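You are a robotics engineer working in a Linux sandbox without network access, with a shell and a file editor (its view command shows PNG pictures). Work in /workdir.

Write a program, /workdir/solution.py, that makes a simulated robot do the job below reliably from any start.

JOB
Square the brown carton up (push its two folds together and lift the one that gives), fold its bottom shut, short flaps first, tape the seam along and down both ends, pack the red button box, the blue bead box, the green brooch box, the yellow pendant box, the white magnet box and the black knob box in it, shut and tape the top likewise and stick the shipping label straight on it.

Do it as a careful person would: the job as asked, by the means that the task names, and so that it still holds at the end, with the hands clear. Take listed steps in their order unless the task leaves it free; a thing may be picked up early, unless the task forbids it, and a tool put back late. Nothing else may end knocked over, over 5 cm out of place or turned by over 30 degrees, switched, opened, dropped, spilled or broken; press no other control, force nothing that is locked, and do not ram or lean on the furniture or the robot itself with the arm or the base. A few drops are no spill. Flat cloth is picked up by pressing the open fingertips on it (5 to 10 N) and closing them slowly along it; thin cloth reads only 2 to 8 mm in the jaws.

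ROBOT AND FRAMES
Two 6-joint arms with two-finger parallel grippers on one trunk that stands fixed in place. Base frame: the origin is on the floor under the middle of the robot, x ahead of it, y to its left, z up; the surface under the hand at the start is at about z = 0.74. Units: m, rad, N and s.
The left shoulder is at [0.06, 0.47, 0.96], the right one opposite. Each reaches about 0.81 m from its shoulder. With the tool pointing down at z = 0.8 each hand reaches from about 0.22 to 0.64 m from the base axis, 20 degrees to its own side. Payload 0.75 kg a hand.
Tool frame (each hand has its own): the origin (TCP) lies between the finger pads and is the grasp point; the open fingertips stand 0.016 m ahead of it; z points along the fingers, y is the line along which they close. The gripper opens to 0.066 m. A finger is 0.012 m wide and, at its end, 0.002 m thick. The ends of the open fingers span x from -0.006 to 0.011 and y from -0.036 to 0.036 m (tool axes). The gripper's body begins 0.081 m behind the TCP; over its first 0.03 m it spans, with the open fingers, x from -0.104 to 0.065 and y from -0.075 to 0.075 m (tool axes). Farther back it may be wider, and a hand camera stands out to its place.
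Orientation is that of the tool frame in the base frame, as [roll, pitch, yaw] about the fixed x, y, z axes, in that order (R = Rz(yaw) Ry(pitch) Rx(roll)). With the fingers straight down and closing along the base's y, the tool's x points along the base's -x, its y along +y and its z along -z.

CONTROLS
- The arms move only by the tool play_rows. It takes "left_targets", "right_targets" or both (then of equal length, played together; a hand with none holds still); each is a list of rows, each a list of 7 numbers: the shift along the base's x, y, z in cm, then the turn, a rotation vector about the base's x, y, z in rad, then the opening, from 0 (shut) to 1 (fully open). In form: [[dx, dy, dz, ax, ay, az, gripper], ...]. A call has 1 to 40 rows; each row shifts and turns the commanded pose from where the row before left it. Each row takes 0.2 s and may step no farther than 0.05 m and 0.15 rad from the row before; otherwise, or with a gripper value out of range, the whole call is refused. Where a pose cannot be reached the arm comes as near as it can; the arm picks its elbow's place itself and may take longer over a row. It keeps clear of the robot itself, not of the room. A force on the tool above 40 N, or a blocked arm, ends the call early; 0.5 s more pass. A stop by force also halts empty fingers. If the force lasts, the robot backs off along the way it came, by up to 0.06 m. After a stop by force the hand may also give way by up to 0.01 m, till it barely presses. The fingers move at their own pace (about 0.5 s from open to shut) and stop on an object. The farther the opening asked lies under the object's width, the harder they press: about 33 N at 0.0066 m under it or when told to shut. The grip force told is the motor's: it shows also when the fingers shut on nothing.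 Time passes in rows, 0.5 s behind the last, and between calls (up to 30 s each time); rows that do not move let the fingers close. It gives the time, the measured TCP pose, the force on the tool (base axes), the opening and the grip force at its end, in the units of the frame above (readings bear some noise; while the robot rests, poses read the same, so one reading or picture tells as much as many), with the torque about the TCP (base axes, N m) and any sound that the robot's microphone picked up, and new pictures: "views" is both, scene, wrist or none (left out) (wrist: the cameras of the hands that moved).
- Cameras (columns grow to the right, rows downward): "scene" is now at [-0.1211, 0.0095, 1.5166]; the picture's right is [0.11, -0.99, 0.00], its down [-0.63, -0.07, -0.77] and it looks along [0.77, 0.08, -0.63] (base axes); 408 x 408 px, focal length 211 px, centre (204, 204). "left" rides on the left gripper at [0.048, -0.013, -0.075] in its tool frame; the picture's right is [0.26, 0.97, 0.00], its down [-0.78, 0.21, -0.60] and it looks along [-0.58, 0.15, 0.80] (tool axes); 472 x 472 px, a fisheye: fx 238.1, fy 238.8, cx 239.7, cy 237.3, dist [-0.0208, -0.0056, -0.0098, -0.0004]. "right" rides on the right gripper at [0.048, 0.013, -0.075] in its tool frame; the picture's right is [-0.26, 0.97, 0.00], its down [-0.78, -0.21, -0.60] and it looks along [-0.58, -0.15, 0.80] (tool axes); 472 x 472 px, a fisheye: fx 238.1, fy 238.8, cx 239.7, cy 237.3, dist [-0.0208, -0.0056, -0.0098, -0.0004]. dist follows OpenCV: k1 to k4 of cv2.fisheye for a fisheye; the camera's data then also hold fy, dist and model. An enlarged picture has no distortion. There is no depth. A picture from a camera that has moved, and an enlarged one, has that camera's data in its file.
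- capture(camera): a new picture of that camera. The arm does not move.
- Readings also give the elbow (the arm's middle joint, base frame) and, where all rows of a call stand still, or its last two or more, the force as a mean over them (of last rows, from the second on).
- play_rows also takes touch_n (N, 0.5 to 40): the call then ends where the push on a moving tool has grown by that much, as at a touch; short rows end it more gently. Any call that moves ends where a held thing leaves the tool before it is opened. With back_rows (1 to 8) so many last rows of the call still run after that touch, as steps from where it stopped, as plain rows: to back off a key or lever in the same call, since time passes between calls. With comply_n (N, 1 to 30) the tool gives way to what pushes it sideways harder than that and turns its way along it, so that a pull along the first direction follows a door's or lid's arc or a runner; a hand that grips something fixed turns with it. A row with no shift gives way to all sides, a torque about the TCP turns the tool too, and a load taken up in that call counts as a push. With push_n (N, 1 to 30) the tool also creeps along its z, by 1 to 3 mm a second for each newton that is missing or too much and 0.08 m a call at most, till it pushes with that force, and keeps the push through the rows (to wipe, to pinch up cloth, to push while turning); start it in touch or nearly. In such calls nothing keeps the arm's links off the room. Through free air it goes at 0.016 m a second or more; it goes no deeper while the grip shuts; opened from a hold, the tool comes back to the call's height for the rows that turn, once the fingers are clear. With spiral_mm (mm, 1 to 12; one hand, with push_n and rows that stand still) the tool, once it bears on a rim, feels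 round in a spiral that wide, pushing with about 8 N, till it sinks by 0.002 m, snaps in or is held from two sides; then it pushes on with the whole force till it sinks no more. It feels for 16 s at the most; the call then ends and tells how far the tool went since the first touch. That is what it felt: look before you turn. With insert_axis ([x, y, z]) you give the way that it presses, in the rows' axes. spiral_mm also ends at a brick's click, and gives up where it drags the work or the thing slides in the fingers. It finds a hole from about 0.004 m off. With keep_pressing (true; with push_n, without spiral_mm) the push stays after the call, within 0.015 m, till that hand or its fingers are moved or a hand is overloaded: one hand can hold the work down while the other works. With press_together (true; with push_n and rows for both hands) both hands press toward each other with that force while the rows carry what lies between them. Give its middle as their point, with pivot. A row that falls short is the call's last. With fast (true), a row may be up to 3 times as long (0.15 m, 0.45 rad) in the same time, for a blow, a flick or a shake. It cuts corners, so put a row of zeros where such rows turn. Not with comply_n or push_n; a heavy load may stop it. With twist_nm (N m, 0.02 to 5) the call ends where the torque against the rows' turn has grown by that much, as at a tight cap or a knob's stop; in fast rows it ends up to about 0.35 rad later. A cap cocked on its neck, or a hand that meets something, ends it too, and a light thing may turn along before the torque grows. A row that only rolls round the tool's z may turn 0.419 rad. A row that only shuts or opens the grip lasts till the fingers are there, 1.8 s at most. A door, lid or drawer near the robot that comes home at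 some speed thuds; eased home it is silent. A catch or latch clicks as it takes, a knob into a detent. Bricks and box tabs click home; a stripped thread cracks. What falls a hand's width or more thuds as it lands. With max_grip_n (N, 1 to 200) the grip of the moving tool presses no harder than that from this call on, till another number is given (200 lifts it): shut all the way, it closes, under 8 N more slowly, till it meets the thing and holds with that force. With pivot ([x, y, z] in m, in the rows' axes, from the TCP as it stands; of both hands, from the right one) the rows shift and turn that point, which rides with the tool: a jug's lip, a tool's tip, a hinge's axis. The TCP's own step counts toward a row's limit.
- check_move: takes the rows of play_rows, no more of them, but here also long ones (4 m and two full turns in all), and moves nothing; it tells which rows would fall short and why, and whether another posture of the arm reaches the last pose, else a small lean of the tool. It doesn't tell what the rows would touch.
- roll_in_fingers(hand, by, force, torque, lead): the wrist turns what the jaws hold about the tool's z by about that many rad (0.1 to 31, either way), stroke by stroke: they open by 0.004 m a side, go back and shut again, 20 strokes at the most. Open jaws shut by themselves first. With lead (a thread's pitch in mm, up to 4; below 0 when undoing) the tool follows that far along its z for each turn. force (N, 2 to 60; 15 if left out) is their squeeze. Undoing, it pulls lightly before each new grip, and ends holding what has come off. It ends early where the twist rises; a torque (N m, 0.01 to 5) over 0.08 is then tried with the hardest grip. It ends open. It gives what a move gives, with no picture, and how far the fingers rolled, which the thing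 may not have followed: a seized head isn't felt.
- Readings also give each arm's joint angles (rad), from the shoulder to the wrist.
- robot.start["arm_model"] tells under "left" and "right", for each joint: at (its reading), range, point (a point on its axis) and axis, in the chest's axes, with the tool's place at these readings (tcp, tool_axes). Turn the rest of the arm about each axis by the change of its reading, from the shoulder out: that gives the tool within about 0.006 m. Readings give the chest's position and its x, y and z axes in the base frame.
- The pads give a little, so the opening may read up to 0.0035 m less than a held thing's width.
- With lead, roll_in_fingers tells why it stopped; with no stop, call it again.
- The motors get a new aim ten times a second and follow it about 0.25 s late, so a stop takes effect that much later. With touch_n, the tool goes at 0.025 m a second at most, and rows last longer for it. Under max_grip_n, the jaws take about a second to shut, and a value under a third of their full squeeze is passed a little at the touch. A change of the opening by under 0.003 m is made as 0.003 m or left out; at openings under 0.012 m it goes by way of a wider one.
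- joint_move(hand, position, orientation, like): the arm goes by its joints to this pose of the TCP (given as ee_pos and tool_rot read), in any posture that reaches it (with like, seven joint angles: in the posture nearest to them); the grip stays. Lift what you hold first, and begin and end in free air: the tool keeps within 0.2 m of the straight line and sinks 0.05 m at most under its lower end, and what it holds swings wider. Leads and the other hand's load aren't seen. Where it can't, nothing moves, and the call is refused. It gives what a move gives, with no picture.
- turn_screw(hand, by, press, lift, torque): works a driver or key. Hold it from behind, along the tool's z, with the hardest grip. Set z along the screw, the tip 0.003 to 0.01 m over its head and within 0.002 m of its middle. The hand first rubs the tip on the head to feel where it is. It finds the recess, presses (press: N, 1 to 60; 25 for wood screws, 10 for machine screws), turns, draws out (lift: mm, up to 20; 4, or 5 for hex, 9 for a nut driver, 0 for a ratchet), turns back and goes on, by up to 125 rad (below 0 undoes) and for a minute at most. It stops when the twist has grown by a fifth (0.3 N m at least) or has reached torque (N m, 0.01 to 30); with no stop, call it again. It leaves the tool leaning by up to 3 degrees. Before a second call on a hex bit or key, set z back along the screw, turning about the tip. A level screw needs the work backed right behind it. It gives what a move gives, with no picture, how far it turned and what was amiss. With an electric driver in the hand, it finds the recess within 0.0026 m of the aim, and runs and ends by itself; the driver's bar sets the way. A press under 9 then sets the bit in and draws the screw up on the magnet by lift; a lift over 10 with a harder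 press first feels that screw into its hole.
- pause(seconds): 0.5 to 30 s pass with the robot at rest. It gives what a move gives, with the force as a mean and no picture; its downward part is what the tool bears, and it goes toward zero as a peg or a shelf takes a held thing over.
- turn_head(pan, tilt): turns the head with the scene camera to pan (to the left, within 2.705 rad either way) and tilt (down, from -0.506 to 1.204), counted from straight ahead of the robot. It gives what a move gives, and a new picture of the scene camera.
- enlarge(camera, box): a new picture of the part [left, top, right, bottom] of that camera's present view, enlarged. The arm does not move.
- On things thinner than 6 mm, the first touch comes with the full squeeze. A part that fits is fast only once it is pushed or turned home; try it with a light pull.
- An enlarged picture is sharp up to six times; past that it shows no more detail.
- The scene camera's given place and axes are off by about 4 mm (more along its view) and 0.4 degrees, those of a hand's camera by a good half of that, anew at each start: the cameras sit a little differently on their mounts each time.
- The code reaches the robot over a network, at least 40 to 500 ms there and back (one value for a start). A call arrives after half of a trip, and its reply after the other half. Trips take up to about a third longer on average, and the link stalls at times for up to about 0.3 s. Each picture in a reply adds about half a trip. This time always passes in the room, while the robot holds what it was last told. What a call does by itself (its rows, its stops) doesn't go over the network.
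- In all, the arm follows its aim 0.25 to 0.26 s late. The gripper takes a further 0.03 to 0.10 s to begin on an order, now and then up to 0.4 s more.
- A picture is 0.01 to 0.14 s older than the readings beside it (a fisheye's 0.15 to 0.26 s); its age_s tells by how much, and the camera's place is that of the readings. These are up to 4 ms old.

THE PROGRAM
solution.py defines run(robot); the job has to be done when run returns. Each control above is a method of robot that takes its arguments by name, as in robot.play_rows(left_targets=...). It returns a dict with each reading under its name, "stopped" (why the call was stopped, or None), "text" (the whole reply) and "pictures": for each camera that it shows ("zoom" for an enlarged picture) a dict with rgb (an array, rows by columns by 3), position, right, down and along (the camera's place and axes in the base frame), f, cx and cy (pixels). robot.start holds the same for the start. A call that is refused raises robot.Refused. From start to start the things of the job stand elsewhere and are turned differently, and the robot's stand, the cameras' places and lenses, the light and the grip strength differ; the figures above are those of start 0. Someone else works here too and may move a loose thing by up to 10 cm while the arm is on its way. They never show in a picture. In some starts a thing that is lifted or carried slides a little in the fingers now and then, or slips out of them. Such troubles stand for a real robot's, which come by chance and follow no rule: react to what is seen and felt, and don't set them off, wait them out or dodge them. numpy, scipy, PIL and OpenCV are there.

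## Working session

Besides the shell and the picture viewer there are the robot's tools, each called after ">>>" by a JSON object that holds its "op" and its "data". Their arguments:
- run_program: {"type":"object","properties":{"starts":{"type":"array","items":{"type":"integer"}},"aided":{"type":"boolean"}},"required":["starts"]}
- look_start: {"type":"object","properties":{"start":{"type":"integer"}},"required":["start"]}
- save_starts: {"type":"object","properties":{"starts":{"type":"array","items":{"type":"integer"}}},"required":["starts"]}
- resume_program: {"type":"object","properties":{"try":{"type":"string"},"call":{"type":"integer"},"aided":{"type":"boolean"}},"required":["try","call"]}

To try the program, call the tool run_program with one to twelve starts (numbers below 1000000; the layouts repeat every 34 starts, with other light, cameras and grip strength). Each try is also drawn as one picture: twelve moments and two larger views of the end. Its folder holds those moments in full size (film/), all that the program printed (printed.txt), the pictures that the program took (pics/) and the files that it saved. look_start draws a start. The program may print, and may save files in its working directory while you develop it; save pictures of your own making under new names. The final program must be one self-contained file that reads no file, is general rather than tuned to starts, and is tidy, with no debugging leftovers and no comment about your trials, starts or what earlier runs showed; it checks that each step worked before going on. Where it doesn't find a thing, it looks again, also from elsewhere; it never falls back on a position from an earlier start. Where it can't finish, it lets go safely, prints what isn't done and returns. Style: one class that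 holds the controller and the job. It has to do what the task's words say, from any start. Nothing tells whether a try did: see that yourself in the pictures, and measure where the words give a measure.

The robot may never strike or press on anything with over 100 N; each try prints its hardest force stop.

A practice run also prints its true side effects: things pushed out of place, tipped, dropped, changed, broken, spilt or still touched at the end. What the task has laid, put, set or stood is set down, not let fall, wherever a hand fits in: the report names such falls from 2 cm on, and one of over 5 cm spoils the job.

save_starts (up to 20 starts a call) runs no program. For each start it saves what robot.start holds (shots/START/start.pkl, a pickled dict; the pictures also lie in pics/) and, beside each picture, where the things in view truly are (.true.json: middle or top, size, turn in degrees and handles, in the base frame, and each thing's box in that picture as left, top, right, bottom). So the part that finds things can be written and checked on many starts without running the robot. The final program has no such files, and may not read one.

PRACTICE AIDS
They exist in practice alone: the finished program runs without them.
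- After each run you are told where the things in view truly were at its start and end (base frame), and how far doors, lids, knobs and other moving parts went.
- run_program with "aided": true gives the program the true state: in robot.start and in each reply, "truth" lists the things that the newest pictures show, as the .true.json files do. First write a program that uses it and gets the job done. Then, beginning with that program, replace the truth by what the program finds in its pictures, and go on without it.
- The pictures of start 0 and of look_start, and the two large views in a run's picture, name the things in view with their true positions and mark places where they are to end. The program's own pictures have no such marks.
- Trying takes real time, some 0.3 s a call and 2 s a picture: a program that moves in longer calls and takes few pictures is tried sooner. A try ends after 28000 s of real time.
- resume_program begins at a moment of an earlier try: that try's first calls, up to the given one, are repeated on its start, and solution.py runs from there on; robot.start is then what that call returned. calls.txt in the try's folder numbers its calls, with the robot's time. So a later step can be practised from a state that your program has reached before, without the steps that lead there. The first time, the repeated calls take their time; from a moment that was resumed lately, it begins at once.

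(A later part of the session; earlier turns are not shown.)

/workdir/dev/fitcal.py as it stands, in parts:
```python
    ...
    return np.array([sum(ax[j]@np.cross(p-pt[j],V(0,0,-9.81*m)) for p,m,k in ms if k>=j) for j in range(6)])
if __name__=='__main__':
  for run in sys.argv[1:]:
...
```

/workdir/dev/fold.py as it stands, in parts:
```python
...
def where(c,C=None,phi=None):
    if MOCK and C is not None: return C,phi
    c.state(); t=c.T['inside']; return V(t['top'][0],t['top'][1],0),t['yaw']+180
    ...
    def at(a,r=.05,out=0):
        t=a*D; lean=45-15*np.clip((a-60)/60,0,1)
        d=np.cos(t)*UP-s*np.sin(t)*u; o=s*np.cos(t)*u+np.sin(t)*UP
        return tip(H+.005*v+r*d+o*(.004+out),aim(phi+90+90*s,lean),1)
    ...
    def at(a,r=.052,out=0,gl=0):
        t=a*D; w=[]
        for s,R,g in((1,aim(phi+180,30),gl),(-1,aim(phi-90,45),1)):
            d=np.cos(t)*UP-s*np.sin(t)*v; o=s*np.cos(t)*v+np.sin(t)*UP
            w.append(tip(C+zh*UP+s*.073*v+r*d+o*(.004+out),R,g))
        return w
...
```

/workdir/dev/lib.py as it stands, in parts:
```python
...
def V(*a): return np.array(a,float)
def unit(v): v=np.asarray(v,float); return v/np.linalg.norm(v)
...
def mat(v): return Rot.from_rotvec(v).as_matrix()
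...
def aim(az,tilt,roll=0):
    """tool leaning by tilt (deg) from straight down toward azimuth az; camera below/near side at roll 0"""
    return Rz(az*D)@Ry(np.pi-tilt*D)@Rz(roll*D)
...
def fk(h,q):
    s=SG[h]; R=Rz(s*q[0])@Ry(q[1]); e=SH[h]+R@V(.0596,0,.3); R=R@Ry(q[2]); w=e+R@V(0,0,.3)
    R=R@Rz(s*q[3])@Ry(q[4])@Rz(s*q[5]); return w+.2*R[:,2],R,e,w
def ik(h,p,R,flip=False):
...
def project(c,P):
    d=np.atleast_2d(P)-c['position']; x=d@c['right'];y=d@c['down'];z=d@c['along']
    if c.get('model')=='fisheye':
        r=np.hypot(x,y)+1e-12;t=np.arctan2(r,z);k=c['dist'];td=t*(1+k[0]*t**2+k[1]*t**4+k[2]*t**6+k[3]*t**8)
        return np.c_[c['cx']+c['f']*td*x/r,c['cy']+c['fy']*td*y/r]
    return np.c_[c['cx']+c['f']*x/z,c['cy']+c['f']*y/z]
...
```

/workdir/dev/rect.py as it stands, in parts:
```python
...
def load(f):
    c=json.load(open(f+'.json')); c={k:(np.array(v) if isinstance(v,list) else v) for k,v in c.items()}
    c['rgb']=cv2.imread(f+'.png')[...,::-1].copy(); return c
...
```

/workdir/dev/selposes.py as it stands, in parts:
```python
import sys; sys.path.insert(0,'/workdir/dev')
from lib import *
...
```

>>> {"op": "run_program", "data": {"starts": [4,10,16,14,2], "aided": true}}

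```text
start 4: the program ran to its end; ended at 43 s after 15 calls; force stops 0; side effects: none; picture: runs/039_start4/film.png
truly, at the start (base frame, m): red button box middle [0.395, 0.397, 0.769], turned -87.0 degrees; brown carton inside top [0.423, 0.1, 0.818], turned -90.0 degrees; blue bead box middle [0.395, 0.303, 0.769], turned -94.0 degrees; green brooch box middle [0.485, 0.397, 0.769], turned -89.0 degrees; yellow pendant box middle [0.485, 0.303, 0.769], turned -87.0 degrees; white magnet box middle [0.575, 0.397, 0.769], turned -94.0 degrees; black knob box middle [0.575, 0.303, 0.769], turned -89.0 degrees; shipping label middle [0.5, -0.407, 0.827], turned -90.0 degrees; brown carton back bottom flap middle [0.379, -0.05, 0.751], turned to 0.0 degrees (shut 90.0, open 0.0); brown carton front bottom flap middle [0.379, 0.1, 0.742], turned to 0.0 degrees (shut 90.0, open 0.0); brown carton left bottom flap middle [0.383, 0.13, 0.748], turned to 0.0 degrees (shut 90.0, open 0.0); brown carton back wall middle [0.466, -0.05, 0.751], turned to 178.0 degrees (shut 90.0, open 0.0); brown carton left wall middle [0.465, 0.13, 0.748], turned to 2.0 degrees (shut 90.0, open 0.0); brown carton back top flap middle [0.552, -0.05, 0.751], turned to 0.0 degrees (shut 90.0, open 0.0); brown carton front top flap middle [0.552, 0.1, 0.742], turned to 0.0 degrees (shut 90.0, open 0.0); brown carton left top flap middle [0.548, 0.13, 0.748], turned to 0.0 degrees (shut 90.0, open 0.0)
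truly, at the end (base frame, m): red button box middle [0.395, 0.397, 0.769], turned -87.0 degrees; brown carton inside top [0.423, 0.1, 0.818], turned -90.0 degrees; blue bead box middle [0.395, 0.303, 0.769], turned -94.0 degrees; green brooch box middle [0.485, 0.397, 0.769], turned -89.0 degrees; yellow pendant box middle [0.485, 0.303, 0.769], turned -87.0 degrees; white magnet box middle [0.575, 0.397, 0.769], turned -94.0 degrees; black knob box middle [0.575, 0.303, 0.769], turned -89.0 degrees; shipping label middle [0.5, -0.407, 0.827], turned -90.0 degrees; label feeder middle [0.526, -0.407, 0.789], turned -90.0 degrees; order board middle [0.485, 0.35, 0.746], turned -90.0 degrees; tape board middle [0.505, -0.335, 0.746], turned -90.0 degrees
truly, parts that move: brown carton back bottom flap turns from 90 (shut) to 0 (open) degrees: 0 at the start, 0 to 0 on the way, 0 at the end; brown carton front bottom flap turns from 90 (shut) to 0 (open) degrees: 0 at the start, 0 to 0 on the way, 0 at the end; brown carton left bottom flap turns from 90 (shut) to 0 (open) degrees: 0 at the start, 0 to 0 on the way, 0 at the end; brown carton back wall turns from 90 (shut) to 0 (open) degrees: 178 at the start, 178 to 178 on the way, 178 at the end; brown carton left wall turns from 90 (shut) to 0 (open) degrees: 2 at the start, 2 to 2 on the way, 2 at the end; brown carton back top flap turns from 90 (shut) to 0 (open) degrees: 0 at the start, 0 to 0 on the way, 0 at the end; brown carton front top flap turns from 90 (shut) to 0 (open) degrees: 0 at the start, 0 to 0 on the way, 0 at the end; brown carton left top flap turns from 90 (shut) to 0 (open) degrees: 0 at the start, 0 to 0 on the way, 0 at the end

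start 10: the program ran to its end; ended at 43 s after 15 calls; force stops 0; side effects: none; picture: runs/039_start10/film.png
truly, at the start (base frame, m): red button box middle [0.337, 0.368, 0.769], turned -85.0 degrees; brown carton inside top [0.392, 0.075, 0.818], turned -94.0 degrees; blue bead box middle [0.34, 0.274, 0.769], turned -92.0 degrees; green brooch box middle [0.427, 0.371, 0.769], turned -87.0 degrees; yellow pendant box middle [0.43, 0.277, 0.769], turned -85.0 degrees; white magnet box middle [0.517, 0.374, 0.769], turned -92.0 degrees; black knob box middle [0.52, 0.28, 0.769], turned -87.0 degrees; shipping label middle [0.449, -0.414, 0.827], turned -88.0 degrees; brown carton back bottom flap middle [0.338, -0.071, 0.751], turned to 0.0 degrees (shut 90.0, open 0.0); brown carton front bottom flap middle [0.348, 0.078, 0.742], turned to 0.0 degrees (shut 90.0, open 0.0); brown carton back wall middle [0.424, -0.077, 0.751], turned to 178.0 degrees (shut 90.0, open 0.0); brown carton left bottom flap middle [0.354, 0.108, 0.748], turned to 0.0 degrees (shut 90.0, open 0.0); brown carton left wall middle [0.436, 0.102, 0.748], turned to 2.0 degrees (shut 90.0, open 0.0); brown carton back top flap middle [0.51, -0.083, 0.751], turned to 0.0 degrees (shut 90.0, open 0.0); brown carton front top flap middle [0.52, 0.066, 0.742], turned to 0.0 degrees (shut 90.0, open 0.0); brown carton left top flap middle [0.518, 0.097, 0.748], turned to 0.0 degrees (shut 90.0, open 0.0)
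truly, at the end (base frame, m): red button box middle [0.337, 0.368, 0.769], turned -85.0 degrees; brown carton inside top [0.392, 0.075, 0.818], turned -94.0 degrees; blue bead box middle [0.34, 0.274, 0.769], turned -92.0 degrees; green brooch box middle [0.427, 0.371, 0.769], turned -87.0 degrees; yellow pendant box middle [0.43, 0.277, 0.769], turned -85.0 degrees; white magnet box middle [0.517, 0.374, 0.769], turned -92.0 degrees; black knob box middle [0.52, 0.28, 0.769], turned -87.0 degrees; shipping label middle [0.449, -0.414, 0.827], turned -88.0 degrees; label feeder middle [0.475, -0.414, 0.789], turned -88.0 degrees; order board middle [0.429, 0.324, 0.746], turned -88.0 degrees; tape board middle [0.452, -0.342, 0.746], turned -88.0 degrees; red tape gun middle [0.449, -0.267, 0.781], turned 2.0 degrees
truly, parts that move: brown carton back bottom flap turns from 90 (shut) to 0 (open) degrees: 0 at the start, 0 to 0 on the way, 0 at the end; brown carton front bottom flap turns from 90 (shut) to 0 (open) degrees: 0 at the start, 0 to 0 on the way, 0 at the end; brown carton back wall turns from 90 (shut) to 0 (open) degrees: 178 at the start, 178 to 178 on the way, 178 at the end; brown carton left bottom flap turns from 90 (shut) to 0 (open) degrees: 0 at the start, 0 to 0 on the way, 0 at the end; brown carton left wall turns from 90 (shut) to 0 (open) degrees: 2 at the start, 2 to 2 on the way, 2 at the end; brown carton back top flap turns from 90 (shut) to 0 (open) degrees: 0 at the start, 0 to 0 on the way, 0 at the end; brown carton front top flap turns from 90 (shut) to 0 (open) degrees: 0 at the start, 0 to 0 on the way, 0 at the end; brown carton left top flap turns from 90 (shut) to 0 (open) degrees: 0 at the start, 0 to 0 on the way, 0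 at the end

start 16: the program ran to its end; ended at 47 s after 15 calls; force stops 0; side effects: none; picture: runs/039_start16/film.png
truly, at the start (base frame, m): brown carton middle [0.428, 0.102, 0.742], turned -81.0 degrees; red button box middle [0.384, 0.389, 0.769], turned -85.0 degrees; brown carton inside top [0.386, 0.096, 0.818], turned -81.0 degrees; blue bead box middle [0.387, 0.295, 0.769], turned -92.0 degrees; green brooch box middle [0.474, 0.392, 0.769], turned -87.0 degrees; yellow pendant box middle [0.477, 0.298, 0.769], turned -85.0 degrees; white magnet box middle [0.564, 0.396, 0.769], turned -92.0 degrees; black knob box middle [0.567, 0.302, 0.769], turned -87.0 degrees; shipping label middle [0.477, -0.406, 0.827], turned -88.0 degrees; brown carton front bottom flap middle [0.342, 0.089, 0.742], turned to 0.0 degrees (shut 90.0, open 0.0); brown carton back bottom flap middle [0.366, -0.059, 0.751], turned to 0.0 degrees (shut 90.0, open 0.0); brown carton left bottom flap middle [0.341, 0.119, 0.748], turned to 0.0 degrees (shut 90.0, open 0.0); order board middle [0.475, 0.345, 0.746], turned -88.0 degrees; brown carton left wall middle [0.423, 0.132, 0.748], turned to 2.0 degrees (shut 90.0, open 0.0); brown carton back wall middle [0.451, -0.046, 0.751], turned to 178.0 degrees (shut 90.0, open 0.0); brown carton left top flap middle [0.504, 0.145, 0.748], turned to 0.0 degrees (shut 90.0, open 0.0)
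truly, at the end (base frame, m): red button box middle [0.384, 0.389, 0.769], turned -85.0 degrees; brown carton inside top [0.386, 0.096, 0.818], turned -81.0 degrees; blue bead box middle [0.387, 0.295, 0.769], turned -92.0 degrees; green brooch box middle [0.474, 0.392, 0.769], turned -87.0 degrees; yellow pendant box middle [0.477, 0.298, 0.769], turned -85.0 degrees; white magnet box middle [0.564, 0.396, 0.769], turned -92.0 degrees; black knob box middle [0.567, 0.302, 0.769], turned -87.0 degrees; shipping label middle [0.477, -0.406, 0.827], turned -88.0 degrees; label feeder middle [0.503, -0.405, 0.789], turned -88.0 degrees; order board middle [0.475, 0.345, 0.746], turned -88.0 degrees; tape board middle [0.48, -0.334, 0.746], turned -88.0 degrees
truly, parts that move: brown carton front bottom flap turns from 90 (shut) to 0 (open) degrees: 0 at the start, 0 to 0 on the way, 0 at the end; brown carton back bottom flap turns from 90 (shut) to 0 (open) degrees: 0 at the start, 0 to 0 on the way, 0 at the end; brown carton left bottom flap turns from 90 (shut) to 0 (open) degrees: 0 at the start, 0 to 0 on the way, 0 at the end; brown carton left wall turns from 90 (shut) to 0 (open) degrees: 2 at the start, 2 to 2 on the way, 2 at the end; brown carton back wall turns from 90 (shut) to 0 (open) degrees: 178 at the start, 178 to 178 on the way, 178 at the end; brown carton left top flap turns from 90 (shut) to 0 (open) degrees: 0 at the start, 0 to 0 on the way, 0 at the end; brown carton front top flap turns from 90 (shut) to 0 (open) degrees: 0 at the start, 0 to 0 on the way, 0 at the end; brown carton right bottom flap turns from 90 (shut) to 0 (open) degrees: -0 at the start, -0 to -0 on the way, -0 at the end

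start 14: the program ran to its end; ended at 48 s after 15 calls; force stops 0; side effects: none; picture: runs/039_start14/film.png
truly, at the start (base frame, m): brown carton middle [0.464, 0.017, 0.742], turned -90.0 degrees; red button box middle [0.491, 0.257, 0.769], turned 97.0 degrees; brown carton inside top [0.422, 0.017, 0.818], turned -90.0 degrees; blue bead box middle [0.484, 0.351, 0.769], turned 90.0 degrees; green brooch box middle [0.401, 0.251, 0.769], turned 95.0 degrees; yellow pendant box middle [0.395, 0.345, 0.769], turned 97.0 degrees; white magnet box middle [0.311, 0.245, 0.769], turned 90.0 degrees; black knob box middle [0.305, 0.339, 0.769], turned 95.0 degrees; shipping label middle [0.466, -0.467, 0.827], turned -90.0 degrees; order board middle [0.398, 0.298, 0.746], turned 94.0 degrees; brown carton front bottom flap middle [0.378, 0.017, 0.742], turned to 0.0 degrees (shut 90.0, open 0.0); brown carton back bottom flap middle [0.377, -0.132, 0.751], turned to 0.0 degrees (shut 90.0, open 0.0); brown carton left bottom flap middle [0.382, 0.048, 0.748], turned to 0.0 degrees (shut 90.0, open 0.0); orange t-shirt middle [0.659, 0.521, 0.775], its own corners (two of the hem, then the upper outer ends) [[0.579, 0.526, 0.742], [0.656, 0.545, 0.741], [0.676, 0.421, 0.741], [0.599, 0.593, 0.743]], the middle of its top edge [0.752, 0.469, 0.742], 18% lying open; brown carton left wall middle [0.464, 0.047, 0.748], turned to 2.0 degrees (shut 90.0, open 0.0); brown carton back wall middle [0.463, -0.133, 0.751], turned to 178.0 degrees (shut 90.0, open 0.0)
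truly, at the end (base frame, m): red button box middle [0.491, 0.257, 0.769], turned 97.0 degrees; brown carton inside top [0.422, 0.017, 0.818], turned -90.0 degrees; blue bead box middle [0.484, 0.351, 0.769], turned 90.0 degrees; green brooch box middle [0.401, 0.251, 0.769], turned 95.0 degrees; yellow pendant box middle [0.395, 0.345, 0.769], turned 97.0 degrees; white magnet box middle [0.311, 0.245, 0.769], turned 90.0 degrees; black knob box middle [0.305, 0.339, 0.769], turned 95.0 degrees; shipping label middle [0.466, -0.467, 0.827], turned -90.0 degrees; label feeder middle [0.492, -0.467, 0.789], turned -90.0 degrees; tape board middle [0.471, -0.395, 0.746], turned -90.0 degrees; order board middle [0.398, 0.298, 0.746], turned 94.0 degrees; red tape gun middle [0.469, -0.32, 0.781], turned 0.0 degrees
truly, parts that move: brown carton front bottom flap turns from 90 (shut) to 0 (open) degrees: 0 at the start, 0 to 0 on the way, 0 at the end; brown carton back bottom flap turns from 90 (shut) to 0 (open) degrees: 0 at the start, 0 to 0 on the way, 0 at the end; brown carton left bottom flap turns from 90 (shut) to 0 (open) degrees: 0 at the start, 0 to 0 on the way, 0 at the end; brown carton left wall turns from 90 (shut) to 0 (open) degrees: 2 at the start, 2 to 2 on the way, 2 at the end; brown carton back wall turns from 90 (shut) to 0 (open) degrees: 178 at the start, 178 to 178 on the way, 178 at the end; brown carton back top flap turns from 90 (shut) to 0 (open) degrees: 0 at the start, 0 to 0 on the way, 0 at the end; brown carton right top flap turns from 90 (shut) to 0 (open) degrees: -0 at the start, -0 to -0 on the way, -0 at the end; brown carton right bottom flap turns from 90 (shut) to 0 (open) degrees: -0 at the start, -0 to -0 on the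 way, -0 at the end

start 2: the program ran to its end; ended at 42 s after 15 calls; force stops 0; side effects: none; picture: runs/039_start2/film.png
truly, at the start (base frame, m): brown carton middle [0.409, 0.036, 0.742], turned -67.0 degrees; red button box middle [0.307, 0.333, 0.769], turned -86.0 degrees; brown carton inside top [0.37, 0.019, 0.818], turned -67.0 degrees; blue bead box middle [0.308, 0.239, 0.769], turned -93.0 degrees; green brooch box middle [0.397, 0.334, 0.769], turned -88.0 degrees; yellow pendant box middle [0.398, 0.24, 0.769], turned -86.0 degrees; white magnet box middle [0.487, 0.336, 0.769], turned -93.0 degrees; black knob box middle [0.488, 0.242, 0.769], turned -88.0 degrees; shipping label middle [0.413, -0.471, 0.827], turned -87.0 degrees; brown carton left bottom flap middle [0.321, 0.031, 0.748], turned to 0.0 degrees (shut 90.0, open 0.0); brown carton front bottom flap middle [0.33, 0.002, 0.742], turned to 0.0 degrees (shut 90.0, open 0.0); brown carton left wall middle [0.397, 0.064, 0.748], turned to 2.0 degrees (shut 90.0, open 0.0); brown carton back bottom flap middle [0.389, -0.136, 0.751], turned to 0.0 degrees (shut 90.0, open 0.0); brown carton back wall middle [0.468, -0.101, 0.751], turned to 178.0 degrees (shut 90.0, open 0.0); brown carton left top flap middle [0.472, 0.097, 0.748], turned to 0.0 degrees (shut 90.0, open 0.0); brown carton front top flap middle [0.488, 0.07, 0.742], turned to 0.0 degrees (shut 90.0, open 0.0)
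truly, at the end (base frame, m): red button box middle [0.307, 0.333, 0.769], turned -86.0 degrees; brown carton inside top [0.37, 0.019, 0.818], turned -67.0 degrees; blue bead box middle [0.308, 0.239, 0.769], turned -93.0 degrees; green brooch box middle [0.397, 0.334, 0.769], turned -88.0 degrees; yellow pendant box middle [0.398, 0.24, 0.769], turned -86.0 degrees; white magnet box middle [0.487, 0.336, 0.769], turned -93.0 degrees; black knob box middle [0.488, 0.242, 0.769], turned -88.0 degrees; shipping label middle [0.413, -0.471, 0.827], turned -87.0 degrees; label feeder middle [0.439, -0.47, 0.789], turned -87.0 degrees; tape board middle [0.414, -0.399, 0.746], turned -87.0 degrees; red tape gun middle [0.408, -0.324, 0.781], turned 3.0 degrees; order board middle [0.398, 0.287, 0.746], turned -89.0 degrees
truly, parts that move: brown carton left bottom flap turns from 90 (shut) to 0 (open) degrees: 0 at the start, 0 to 0 on the way, 0 at the end; brown carton front bottom flap turns from 90 (shut) to 0 (open) degrees: 0 at the start, 0 to 0 on the way, 0 at the end; brown carton left wall turns from 90 (shut) to 0 (open) degrees: 2 at the start, 2 to 2 on the way, 2 at the end; brown carton back bottom flap turns from 90 (shut) to 0 (open) degrees: 0 at the start, 0 to 0 on the way, 0 at the end; brown carton back wall turns from 90 (shut) to 0 (open) degrees: 178 at the start, 178 to 178 on the way, 178 at the end; brown carton left top flap turns from 90 (shut) to 0 (open) degrees: 0 at the start, 0 to 0 on the way, 0 at the end; brown carton front top flap turns from 90 (shut) to 0 (open) degrees: 0 at the start, 0 to 0 on the way, 0 at the end; brown carton right bottom flap turns from 90 (shut) to 0 (open) degrees: -0 at the start, -0 to -0 on the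 way, -0 at the end
```

```bash
cd /workdir && cp runs/039_start4/sheet.png v.png
```

```text
(no output)
```

View /workdir/v.png

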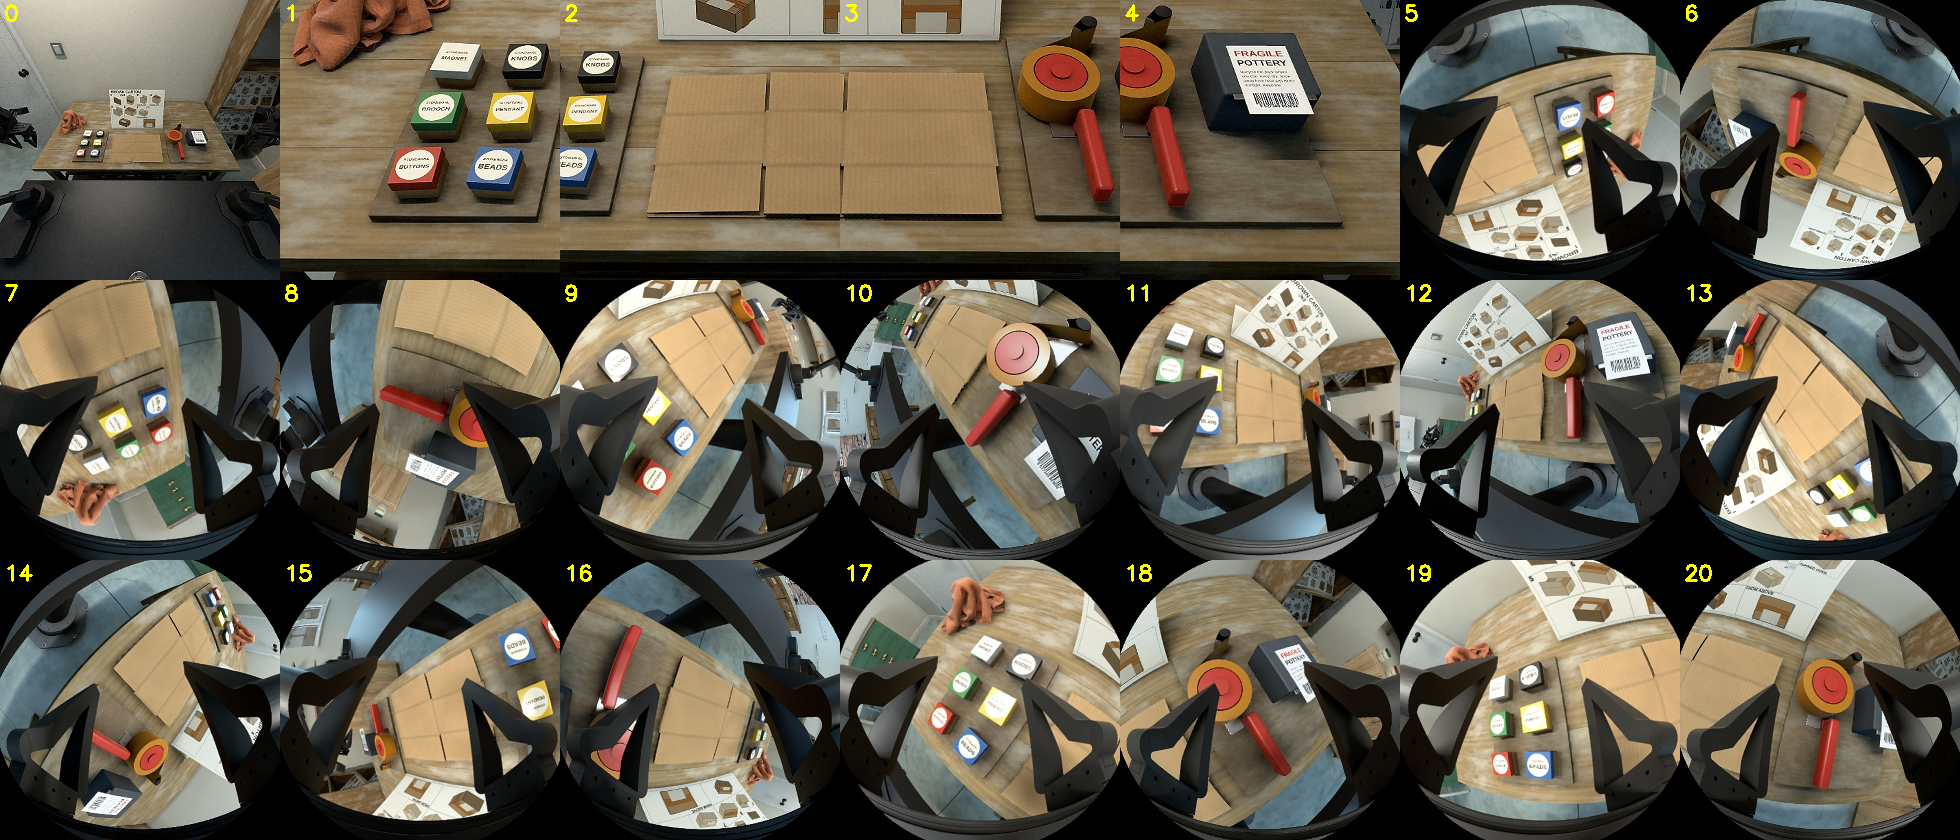

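```bash
cd /workdir && cat > dev/calib.py <<'E'
import sys; sys.path.insert(0,'/workdir/dev')
from lib import *
import time
MM=.00125; X0,X1,Y0,Y1=.24,.68,-.6,.6
def grid(z):
    x=X1-MM*np.arange(int((X1-X0)/MM)); y=Y1-MM*np.arange(int((Y1-Y0)/MM))
    return np.stack([*np.meshgrid(x,y,indexing='ij'),np.full((len(x),len(y)),z)],-1)
def cell(rc,z): return np.c_[X1-MM*rc[:,0],Y1-MM*rc[:,1],np.full(len(rc),z)]
def warp(pic,G):
    uv=project(pic,G.reshape(-1,3)).reshape(*G.shape[:2],2).astype(np.float32)-.5
    n=pic['rgb'].shape[0]; ok=(uv>1).all(-1)&(uv<n-2).all(-1)&((G-pic['position'])@pic['along']>0)
    return cv2.remap(np.ascontiguousarray(pic['rgb']),uv[...,0],uv[...,1],cv2.INTER_LINEAR),ok,uv
def axes_of(pic): return np.c_[pic['right'],pic['down'],pic['along']]
def posed(pic,p,A): return {**pic,'position':p,'right':A[:,0],'down':A[:,1],'along':A[:,2]}
def ortho(A): U,_,W=np.linalg.svd(A); return U@W
if __name__=='__main__':
    rows=[]
    for s in (4,10,16,14,2):
        d=pickle.load(open(f'runs/039_start{s}/cal.pkl','rb')); G=grid(.745); M=np.zeros((*G.shape[:2],3),np.uint8)
        for p in d['scene']:
            im,ok,_=warp(p,G); M[ok]=im[ok]
        v=d['views'][[4,10,16,14,2].index(s)*3]; im,ok,_=warp(v['pic'],G); im[~ok]=0
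        rows.append(np.hstack([M,im]))
        print({k:v for k,v in d['head'].items() if k!='rgb'},{k:x for k,x in v['pic'].items() if k in('f','fy','cx','cy','dist')})
    cv2.imwrite('v.png',cv2.resize(np.vstack(rows)[...,::-1],None,fx=.8,fy=.8,interpolation=cv2.INTER_AREA))
    for v in d['views'][:4]:
        p,R=fk(v['h'],v['q'])[:2]; print(v['h'],R.T@(v['pic']['position']-p),(R.T@axes_of(v['pic'])).T.ravel())
E
python3 dev/calib.py
```

```text
{'position': array([-0.1279, -0.0001,  1.5032]), 'right': array([-0.0023, -1.    ,  0.    ]), 'down': array([-0.7495,  0.0018, -0.662 ]), 'along': array([ 0.662 , -0.0015, -0.7495]), 'f': 192.2, 'cx': 204.0, 'cy': 204.0, 'age_s': 0.055} {'f': 238.1, 'cx': 239.7, 'cy': 237.3, 'fy': 238.8, 'dist': array([-0.0208, -0.0056, -0.0098, -0.0004])}
{'position': array([-0.128 ,  0.    ,  1.5029]), 'right': array([ 0.0001, -1.    ,  0.    ]), 'down': array([-0.7514, -0.0001, -0.6598]), 'along': array([ 0.6598,  0.0001, -0.7514]), 'f': 177.5, 'cx': 204.0, 'cy': 204.0, 'age_s': 0.051} {'f': 238.1, 'cx': 239.7, 'cy': 237.3, 'fy': 238.8, 'dist': array([-0.0208, -0.0056, -0.0098, -0.0004])}
{'position': array([-0.1281, -0.0001,  1.5028]), 'right': array([-0.0016, -1.    ,  0.    ]), 'down': array([-0.7526,  0.0012, -0.6584]), 'along': array([ 0.6584, -0.0011, -0.7527]), 'f': 211.7, 'cx': 204.0, 'cy': 204.0, 'age_s': 0.02} {'f': 238.1, 'cx': 239.7, 'cy': 237.3, 'fy': 238.8, 'dist': array([-0.0208, -0.0056, -0.0098, -0.0004])}
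{'position': array([-0.128 ,  0.0001,  1.503 ]), 'right': array([ 0.0014, -1.    ,  0.    ]), 'down': array([-0.7509, -0.0011, -0.6604]), 'along': array([ 0.6604,  0.0009, -0.751 ]), 'f': 196.2, 'cx': 204.0, 'cy': 204.0, 'age_s': 0.018} {'f': 238.1, 'cx': 239.7, 'cy': 237.3, 'fy': 238.8, 'dist': array([-0.0208, -0.0056, -0.0098, -0.0004])}
{'position': array([-0.128 ,  0.    ,  1.5029]), 'right': array([ 0.0002, -1.    ,  0.    ]), 'down': array([-0.7519, -0.0001, -0.6592]), 'along': array([ 0.6592,  0.0001, -0.7519]), 'f': 157.7, 'cx': 204.0, 'cy': 204.0, 'age_s': 0.039} {'f': 238.1, 'cx': 239.7, 'cy': 237.3, 'fy': 238.8, 'dist': array([-0.0208, -0.0056, -0.0098, -0.0004])}
left [ 0.0461 -0.012  -0.0749] [ 0.2552  0.9669  0.0002 -0.7756  0.2047 -0.5972 -0.5775  0.1521  0.8021]
right [ 0.0469  0.0137 -0.0745] [-0.2569  0.9665 -0.0011 -0.7754 -0.2068 -0.5966 -0.5768 -0.1523  0.8025]
left [ 0.0463 -0.0118 -0.0751] [ 0.2538  0.9672  0.0014 -0.7754  0.2044 -0.5975 -0.5782  0.1506  0.8018]
right [ 0.0469  0.0137 -0.0743] [-0.2578  0.9663  0.0016 -0.7764 -0.2063 -0.5955 -0.5751 -0.1548  0.8033]
```

View /workdir/v.png

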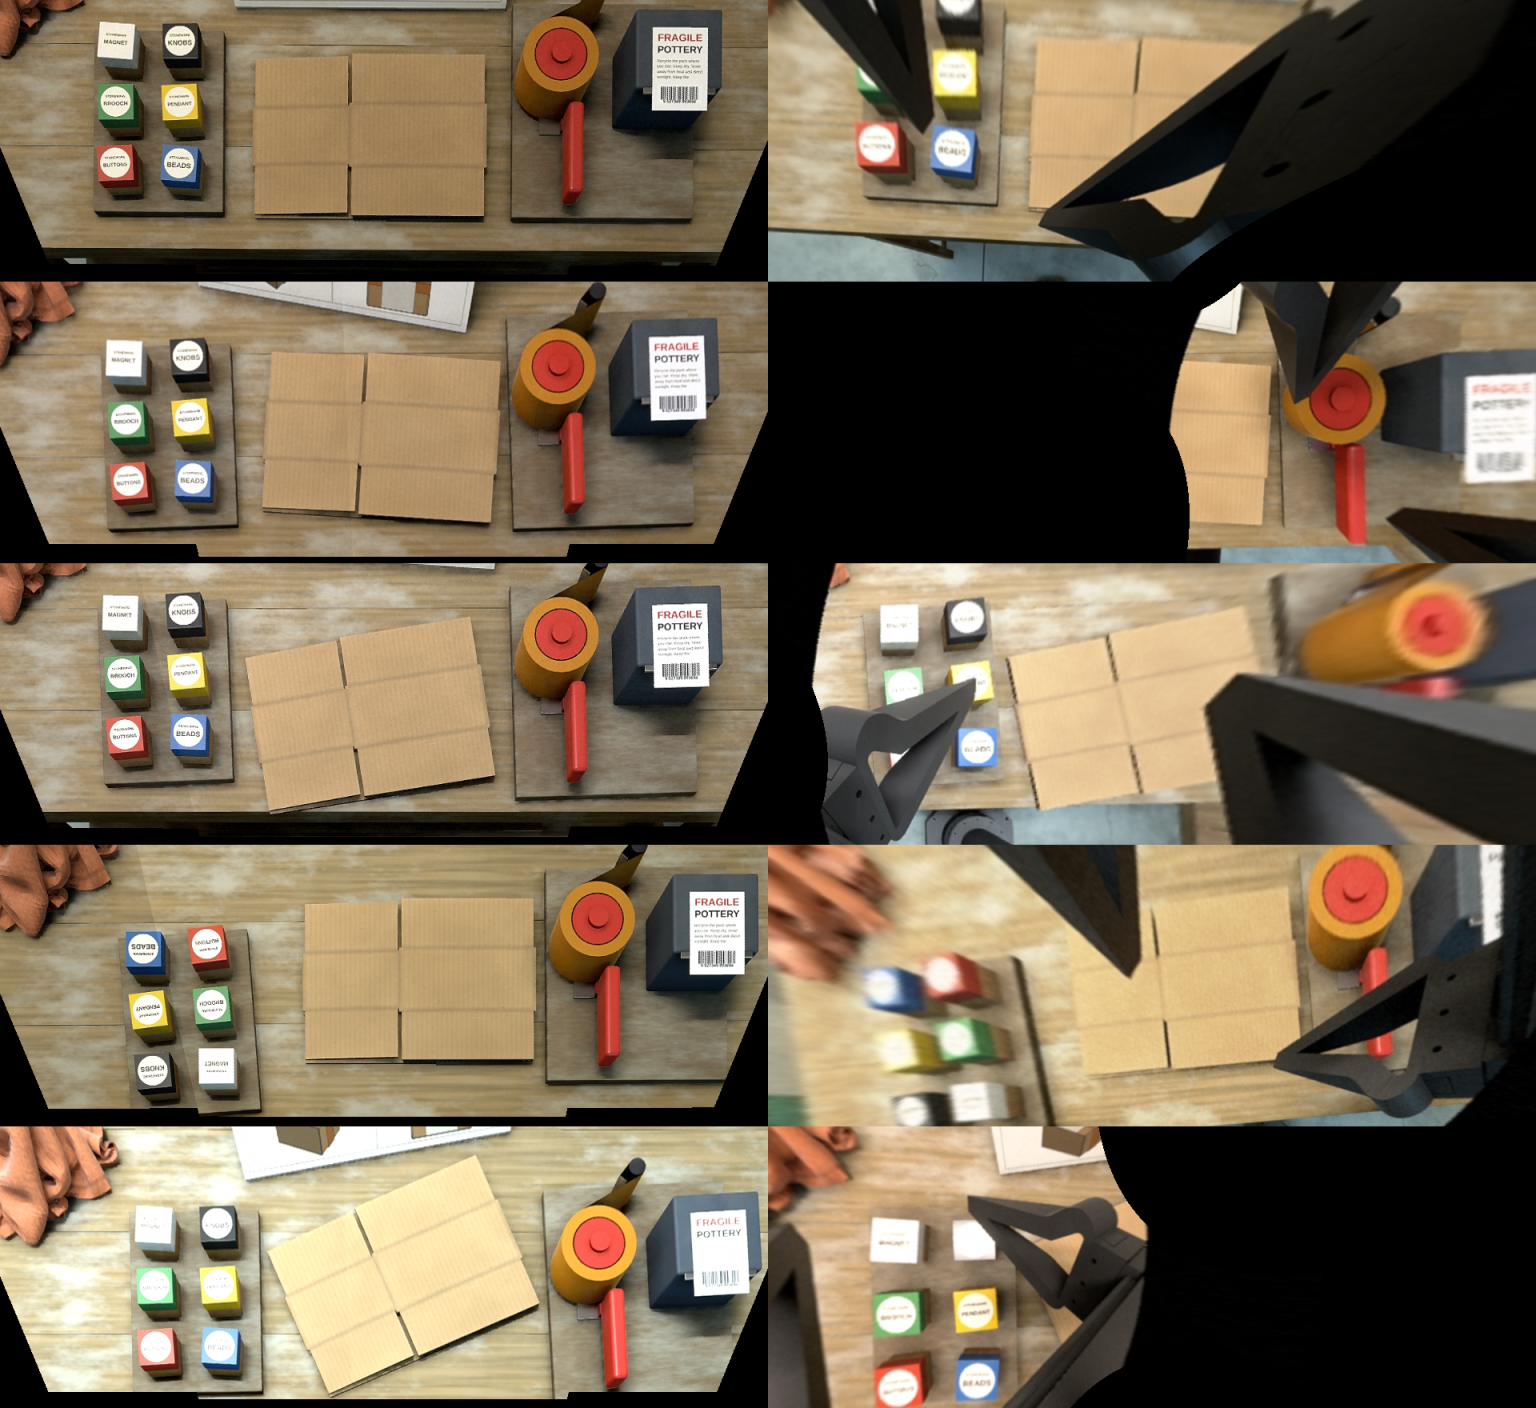

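```bash
cd /workdir && python3 - <<'E'
s=open('dev/calib.py').read()
s=s[:s.index("if __name__")]
s+='''
def band(im):
    g=im.astype(np.float32); return cv2.GaussianBlur(g,(0,0),1.3)-cv2.GaussianBlur(g,(0,0),8)
PRIOR=np.r_[[.005]*3,[.007]*3,np.tile(np.r_[[.015,.01,.01,.04,.02,.02],[.004,.004,.0015],[.002]*3,[.004]*3],2)]
def scene_pose(pic,x): return pic['position']+x[:3],mat(x[3:6])@axes_of(pic)
def hand_pose(v,x):
    h=v['h']; e=x[6:21] if h=='left' else x[21:36]
    p0,R0=fk(h,v['q'])[:2]; p,R=fk(h,v['q']+e[:6])[:2]; pic=v['pic']
    return p+e[6:9]+R@(R0.T@(pic['position']-p0)+e[9:12]),R@mat(e[12:15])@R0.T@axes_of(pic)
def matches(tiles,views,x,reach):
    rays=[];level=[];obs=[]; k=14
    for z in (.746,.786,.827):
        G=grid(z); M=np.zeros((*G.shape[:2],3),np.float32); seen=np.zeros(G.shape[:2],bool)
        for t in tiles:
            im,ok,_=warp(posed(t,*scene_pose(t,x)),G); ok2=cv2.erode(ok.astype(np.uint8),np.ones((9,9)))>0; M[ok2]=band(im)[ok2]; seen|=ok2
        room=cv2.erode(np.pad(seen[1:-1,1:-1],1).astype(np.uint8),np.ones((2*k+3,2*k+3)))
        C=cv2.goodFeaturesToTrack(M.mean(2),260,.002,12,mask=room,blockSize=11)[:,0,::-1].astype(int)
        first=len(rays); rays+=list((cell(C,z)-scene_pose(tiles[0],x)[0])@mat(x[3:6])); level+=[z]*len(C)
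        for j,v in enumerate(views):
            pic=posed(v['pic'],*hand_pose(v,x)); im,ok,_=warp(pic,G); W=np.pad(band(im),((reach,reach),(reach,reach),(0,0)))
            d=G-pic['position']; ok&=(np.linalg.norm(d,axis=2)<2*np.abs(d[...,2]))
            for i,(r,c) in enumerate(C):
                if not ok[r,c]: continue
                S=cv2.matchTemplate(W[r-k:r+k+1+2*reach,c-k:c+k+1+2*reach],M[r-k:r+k+1,c-k:c+k+1],cv2.TM_CCOEFF_NORMED)
                a,b=np.unravel_index(S.argmax(),S.shape)
                if S[a,b]<.72 or not(0<a<2*reach and 0<b<2*reach): continue
                ca=2*S[a,b]-S[a-1,b]-S[a+1,b]; cb=2*S[a,b]-S[a,b-1]-S[a,b+1]
                if min(ca,cb)<.01: continue
                rc=V(r+a-reach+(S[a+1,b]-S[a-1,b])/2/ca,c+b-reach+(S[a,b+1]-S[a,b-1])/2/cb)
                obs.append((first+i,j,*unit((cell(rc[None],z)[0]-pic['position'])@axes_of(pic))))
    return np.array(rays),np.array(level),np.array(obs)
def adjust(tiles,views,x,rays,level,obs,scales):
    f,j,d=obs[:,0].astype(int),obs[:,1].astype(int),obs[:,2:]; z=level.copy(); n=len(z)
    sz=np.where(level<.76,.005,.002)
    def miss(x,z):
        p=scene_pose(tiles[0],x)[0]; a=rays[f]@mat(x[3:6]).T; A=p+a*((z[f]-p[2])/a[:,2])[:,None]
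        poses=[hand_pose(v,x) for v in views]; c=np.array([q[0] for q in poses])[j]; b=np.einsum('nij,nj->ni',np.array([q[1] for q in poses])[j],d)
        return (c+b*((z[f]-c[:,2])/b[:,2])[:,None]-A)[:,:2]
    for s in scales:
        r=miss(x,z); J=np.stack([(miss(x+1e-5*e,z)-r)/1e-5 for e in np.eye(len(x))],-1); K=(miss(x,z+1e-5)-r)/1e-5
        w=1/(1+(r**2).sum(1)/s**2)**2/max(.0015,s/2)**2
        B=np.zeros((n,len(x))); np.add.at(B,f,np.einsum('n,nij,ni->nj',w,J,K))
        c=np.bincount(f,w*(K*K).sum(1),n)+1/sz**2; g=np.bincount(f,w*(K*r).sum(1),n)+(z-level)/sz**2
        H=np.einsum('n,nij,nik->jk',w,J,J)+np.diag(1/PRIOR**2)-B.T@(B/c[:,None])
        dx=-np.linalg.solve(H,np.einsum('n,nij,ni->j',w,J,r)+x/PRIOR**2-B.T@(g/c)); x=x+dx; z=z-(g+B@dx)/c
    e=np.linalg.norm(miss(x,z),axis=1); good=e<.002
    return x,np.bincount(j[good],minlength=len(views)),good.mean(),np.median(e[good]),z[np.bincount(f[good],minlength=n)>=3]
if __name__=='__main__':
    TRUE={4:([-.95,-.47,.48,3.23,1.12,0],[6.5,3.4,0]),16:([.15,-.07,-.12,-.56,.65,-.46],[1.7,-.6,-.7]),10:([-.61,.13,.03,1.95,.74,-.2],[2.8,1.9,1.2])}
    for s in map(int,sys.argv[1:]):
        d=pickle.load(open(f'runs/039_start{s}/cal.pkl','rb')); x=np.zeros(36); t0=time.time()
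        for reach,scales in((20,(.02,.012,.008,.005,.003)),(6,(.004,.003,.002,.0015,.0015))):
            m=matches(d['scene'],d['views'],x,reach); x,cnt,fr,med,z=adjust(d['scene'],d['views'],x,*m,scales)
            print(s,cnt,f'{fr:.2f} {med*1000:.2f} t{time.time()-t0:.1f}')
        print('  scene',np.round(x[:3]*1000,1),np.round(x[3:6]/D,2),'z',np.histogram(z,np.arange(.733,.76,.002))[0],np.median(z[(z>.77)&(z<.8)]),np.median(z[z>.81]))
        for o in(6,21): print('  ',np.round(x[o:o+6]/D,2),np.round(x[o+6:o+12]*1000,1),np.round(x[o+12:o+15]/D,2))
        if s in TRUE:
            for p,a in(((.45,.2,.76),(-90,15)),((.4,.13,.96),(-90,45)),((.47,.08,.93),(-90,30)),((.45,.35,.78),(0,0)),((.4,.05,.8),(-20,10)),((.45,.05,1.1),(-60,90))):
                q=ik('left',V(*p),aim(*a)); t=fk('left',q+V(*TRUE[s][0])*D)[0]+V(*TRUE[s][1])/1000; print('     raw',np.round((t-p)*1000),'left over',np.round((t-fk('left',q+x[6:12])[0]-x[12:15])*1000,1))
        np.save(f'dev/x{s}.npy',x)
'''
open('dev/calib.py','w').write(s)
E
timeout 550 python3 dev/calib.py 4 10 16 14 2
```

```text
4 [41 13 50 17 23  4 34 22 47 17 17  6 57 15 42 11] 0.40 0.98 t7.3
4 [63 13 52 11 28  3 30 22 67 26 19  3 62 16 60 16] 0.70 0.62 t12.5
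  scene [ 1.1 -3.7 -3.8] [ 0.02 -0.2   0.55] z [0 0 0 0 2 1 1 2 3 2 0 0 0] 0.7861807532258909 0.8268886529733832
   [-0.99 -0.51  0.4   3.35  1.15  0.42] [ 5.   4.1 -0.2 -1.1 -0.1 -0.5] [-0.29 -0.26 -0.01]
   [ 0.15  0.15 -0.21  0.01 -2.41  1.38] [-5.7 -1.7 -0.3  1.   1.2 -0.1] [0.2  0.07 0.05]
     raw [4. 5. 4.] left over [ 0.9 -0.4 -0.5]
     raw [6. 4. 7.] left over [ 1.1 -0.5 -0.8]
     raw [4. 5. 6.] left over [ 1.2 -0.5 -0.8]
     raw [1. 4. 2.] left over [ 1.  -0.5 -0.4]
     raw [3. 8. 1.] left over [ 1.2 -0.3 -0.5]
     raw [15. 13.  7.] left over [ 1.1 -1.  -1. ]
10 [57 14 36 22 28 10 33 10 46 15 25  4 29 15  0 25] 0.41 0.74 t7.0
10 [65 17 39 13 28 10 30  9 46 19 22  5 37 12 51 23] 0.68 0.62 t12.2
  scene [-4.5 -3.2 -2.4] [-0.08  0.24 -0.34] z [0 0 0 0 0 2 1 1 3 0 0 0 0] 0.7860481580976739 0.827053865294753
   [-0.65  0.09  0.06  2.05  0.83 -3.09] [-0.2  0.9  1.3  0.3 -2.3  0.6] [ 0.03 -0.05  0.15]
   [-0.64  0.44 -0.13  1.21  1.85  0.72] [ 3.   1.1  0.1  2.2 -1.5 -1.9] [-0.06  0.11  0.05]
     raw [2. 3. 1.] left over [ 3.2  0.8 -0.3]
     raw [4. 2. 4.] left over [ 3.2  0.8 -0.4]
     raw [2. 3. 2.] left over [ 3.2  0.7 -0.4]
     raw [-0.  2.  0.] left over [ 3.4  0.8 -0.3]
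     raw [ 1.  5. -1.] left over [ 3.1  0.6 -0.2]
     raw [9. 7. 4.] left over [ 2.8  0.6 -0.6]
16 [56 11 40 11 27  1 33  0 46  2 26  0 53  3 62  3] 0.38 0.81 t7.4
16 [59 11 41 17 26  6 36  0 41  5 23  0 54  4 57  5] 0.69 0.64 t12.5
  scene [ 4.1  1.2 -7.2] [ 0.14 -0.29  0.56] z [0 0 0 1 5 1 0 4 0 1 0 0 0] 0.7861897196317622 nan
   [-0.18  0.01 -0.22 -0.46  0.67 -1.51] [ 1.7 -0.5 -0.9  0.4  0.8 -4. ] [0.06 0.04 0.05]
   [-0.36  0.14 -0.72  1.67 -2.03  2.82] [-4.4 -0.3 -0.2  1.2 -2.9 -0. ] [0.19 0.1  0.15]
     raw [ 0. -0. -0.] left over [-1.8 -2.   0.4]
     raw [-1. -1. -0.] left over [-2.3 -1.7  0.1]
     raw [-0.  0. -1.] left over [-2.4 -2.1  0.3]
     raw [1. 0. 0.] left over [-1.  -2.   0.4]
     raw [1. 1. 0.] left over [-2.4 -1.7  0.5]
     raw [-1. -3.  2.] left over [-2.9 -2.2  0. ]
14 [67  4 51  4 48  3 41  8 47  7 35  3 52  2 54  5] 0.46 0.79 t6.9
14 [72 10 53  4 49  4 47 13 57 16 38  3 53  9 64  9] 0.76 0.61 t11.9
  scene [ 1.   0.4 -2.2] [-0.03 -0.11 -0.25] z [0 0 0 0 7 7 0 2 3 4 0 0 0] 0.786140282100225 nan
   [-0.35  0.02 -0.47  0.73 -0.09  1.25] [-2.3  1.  -0.9  0.7  0.5 -1.4] [ 0.13 -0.09 -0.06]
   [-0.66 -0.22  0.12  2.35 -0.87  2.83] [ 1.6 -1.3 -0.9  0.8 -1.5 -1.2] [ 0.1  -0.05  0.13]
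2 [26 27  5  2 16 12  1  7  3 29 14  3 11  8  4 13] 0.27 1.12 t7.1
2 [40 32 26  2 15 12 23  6 30 29 14  1 21  5 30 18] 0.61 0.82 t12.3
  scene [ 3.3 -1.6  0.3] [-0.02  0.19 -0.79] z [0 0 0 0 4 2 2 0 4 1 0 0 0] 0.7862963255425575 0.8266066785886139
   [-0.09  0.33 -0.52  2.66 -4.    1.53] [-6.7  1.9 -0.5  4.3 -0.2 -4.1] [-0.01 -0.05 -0.07]
   [-0.9  -0.24  0.47  0.14  1.58 -1.1 ] [ 4.6 -0.8 -0.1  0.5  0.9  0.2] [-0.24  0.02 -0.05]
numpy/_core/fromnumeric.py:3860: RuntimeWarning: Mean of empty slice.
  return _methods._mean(a, axis=axis, dtype=dtype,
numpy/_core/_methods.py:144: RuntimeWarning: invalid value encountered in scalar divide
  ret = ret.dtype.type(ret / rcount)
```

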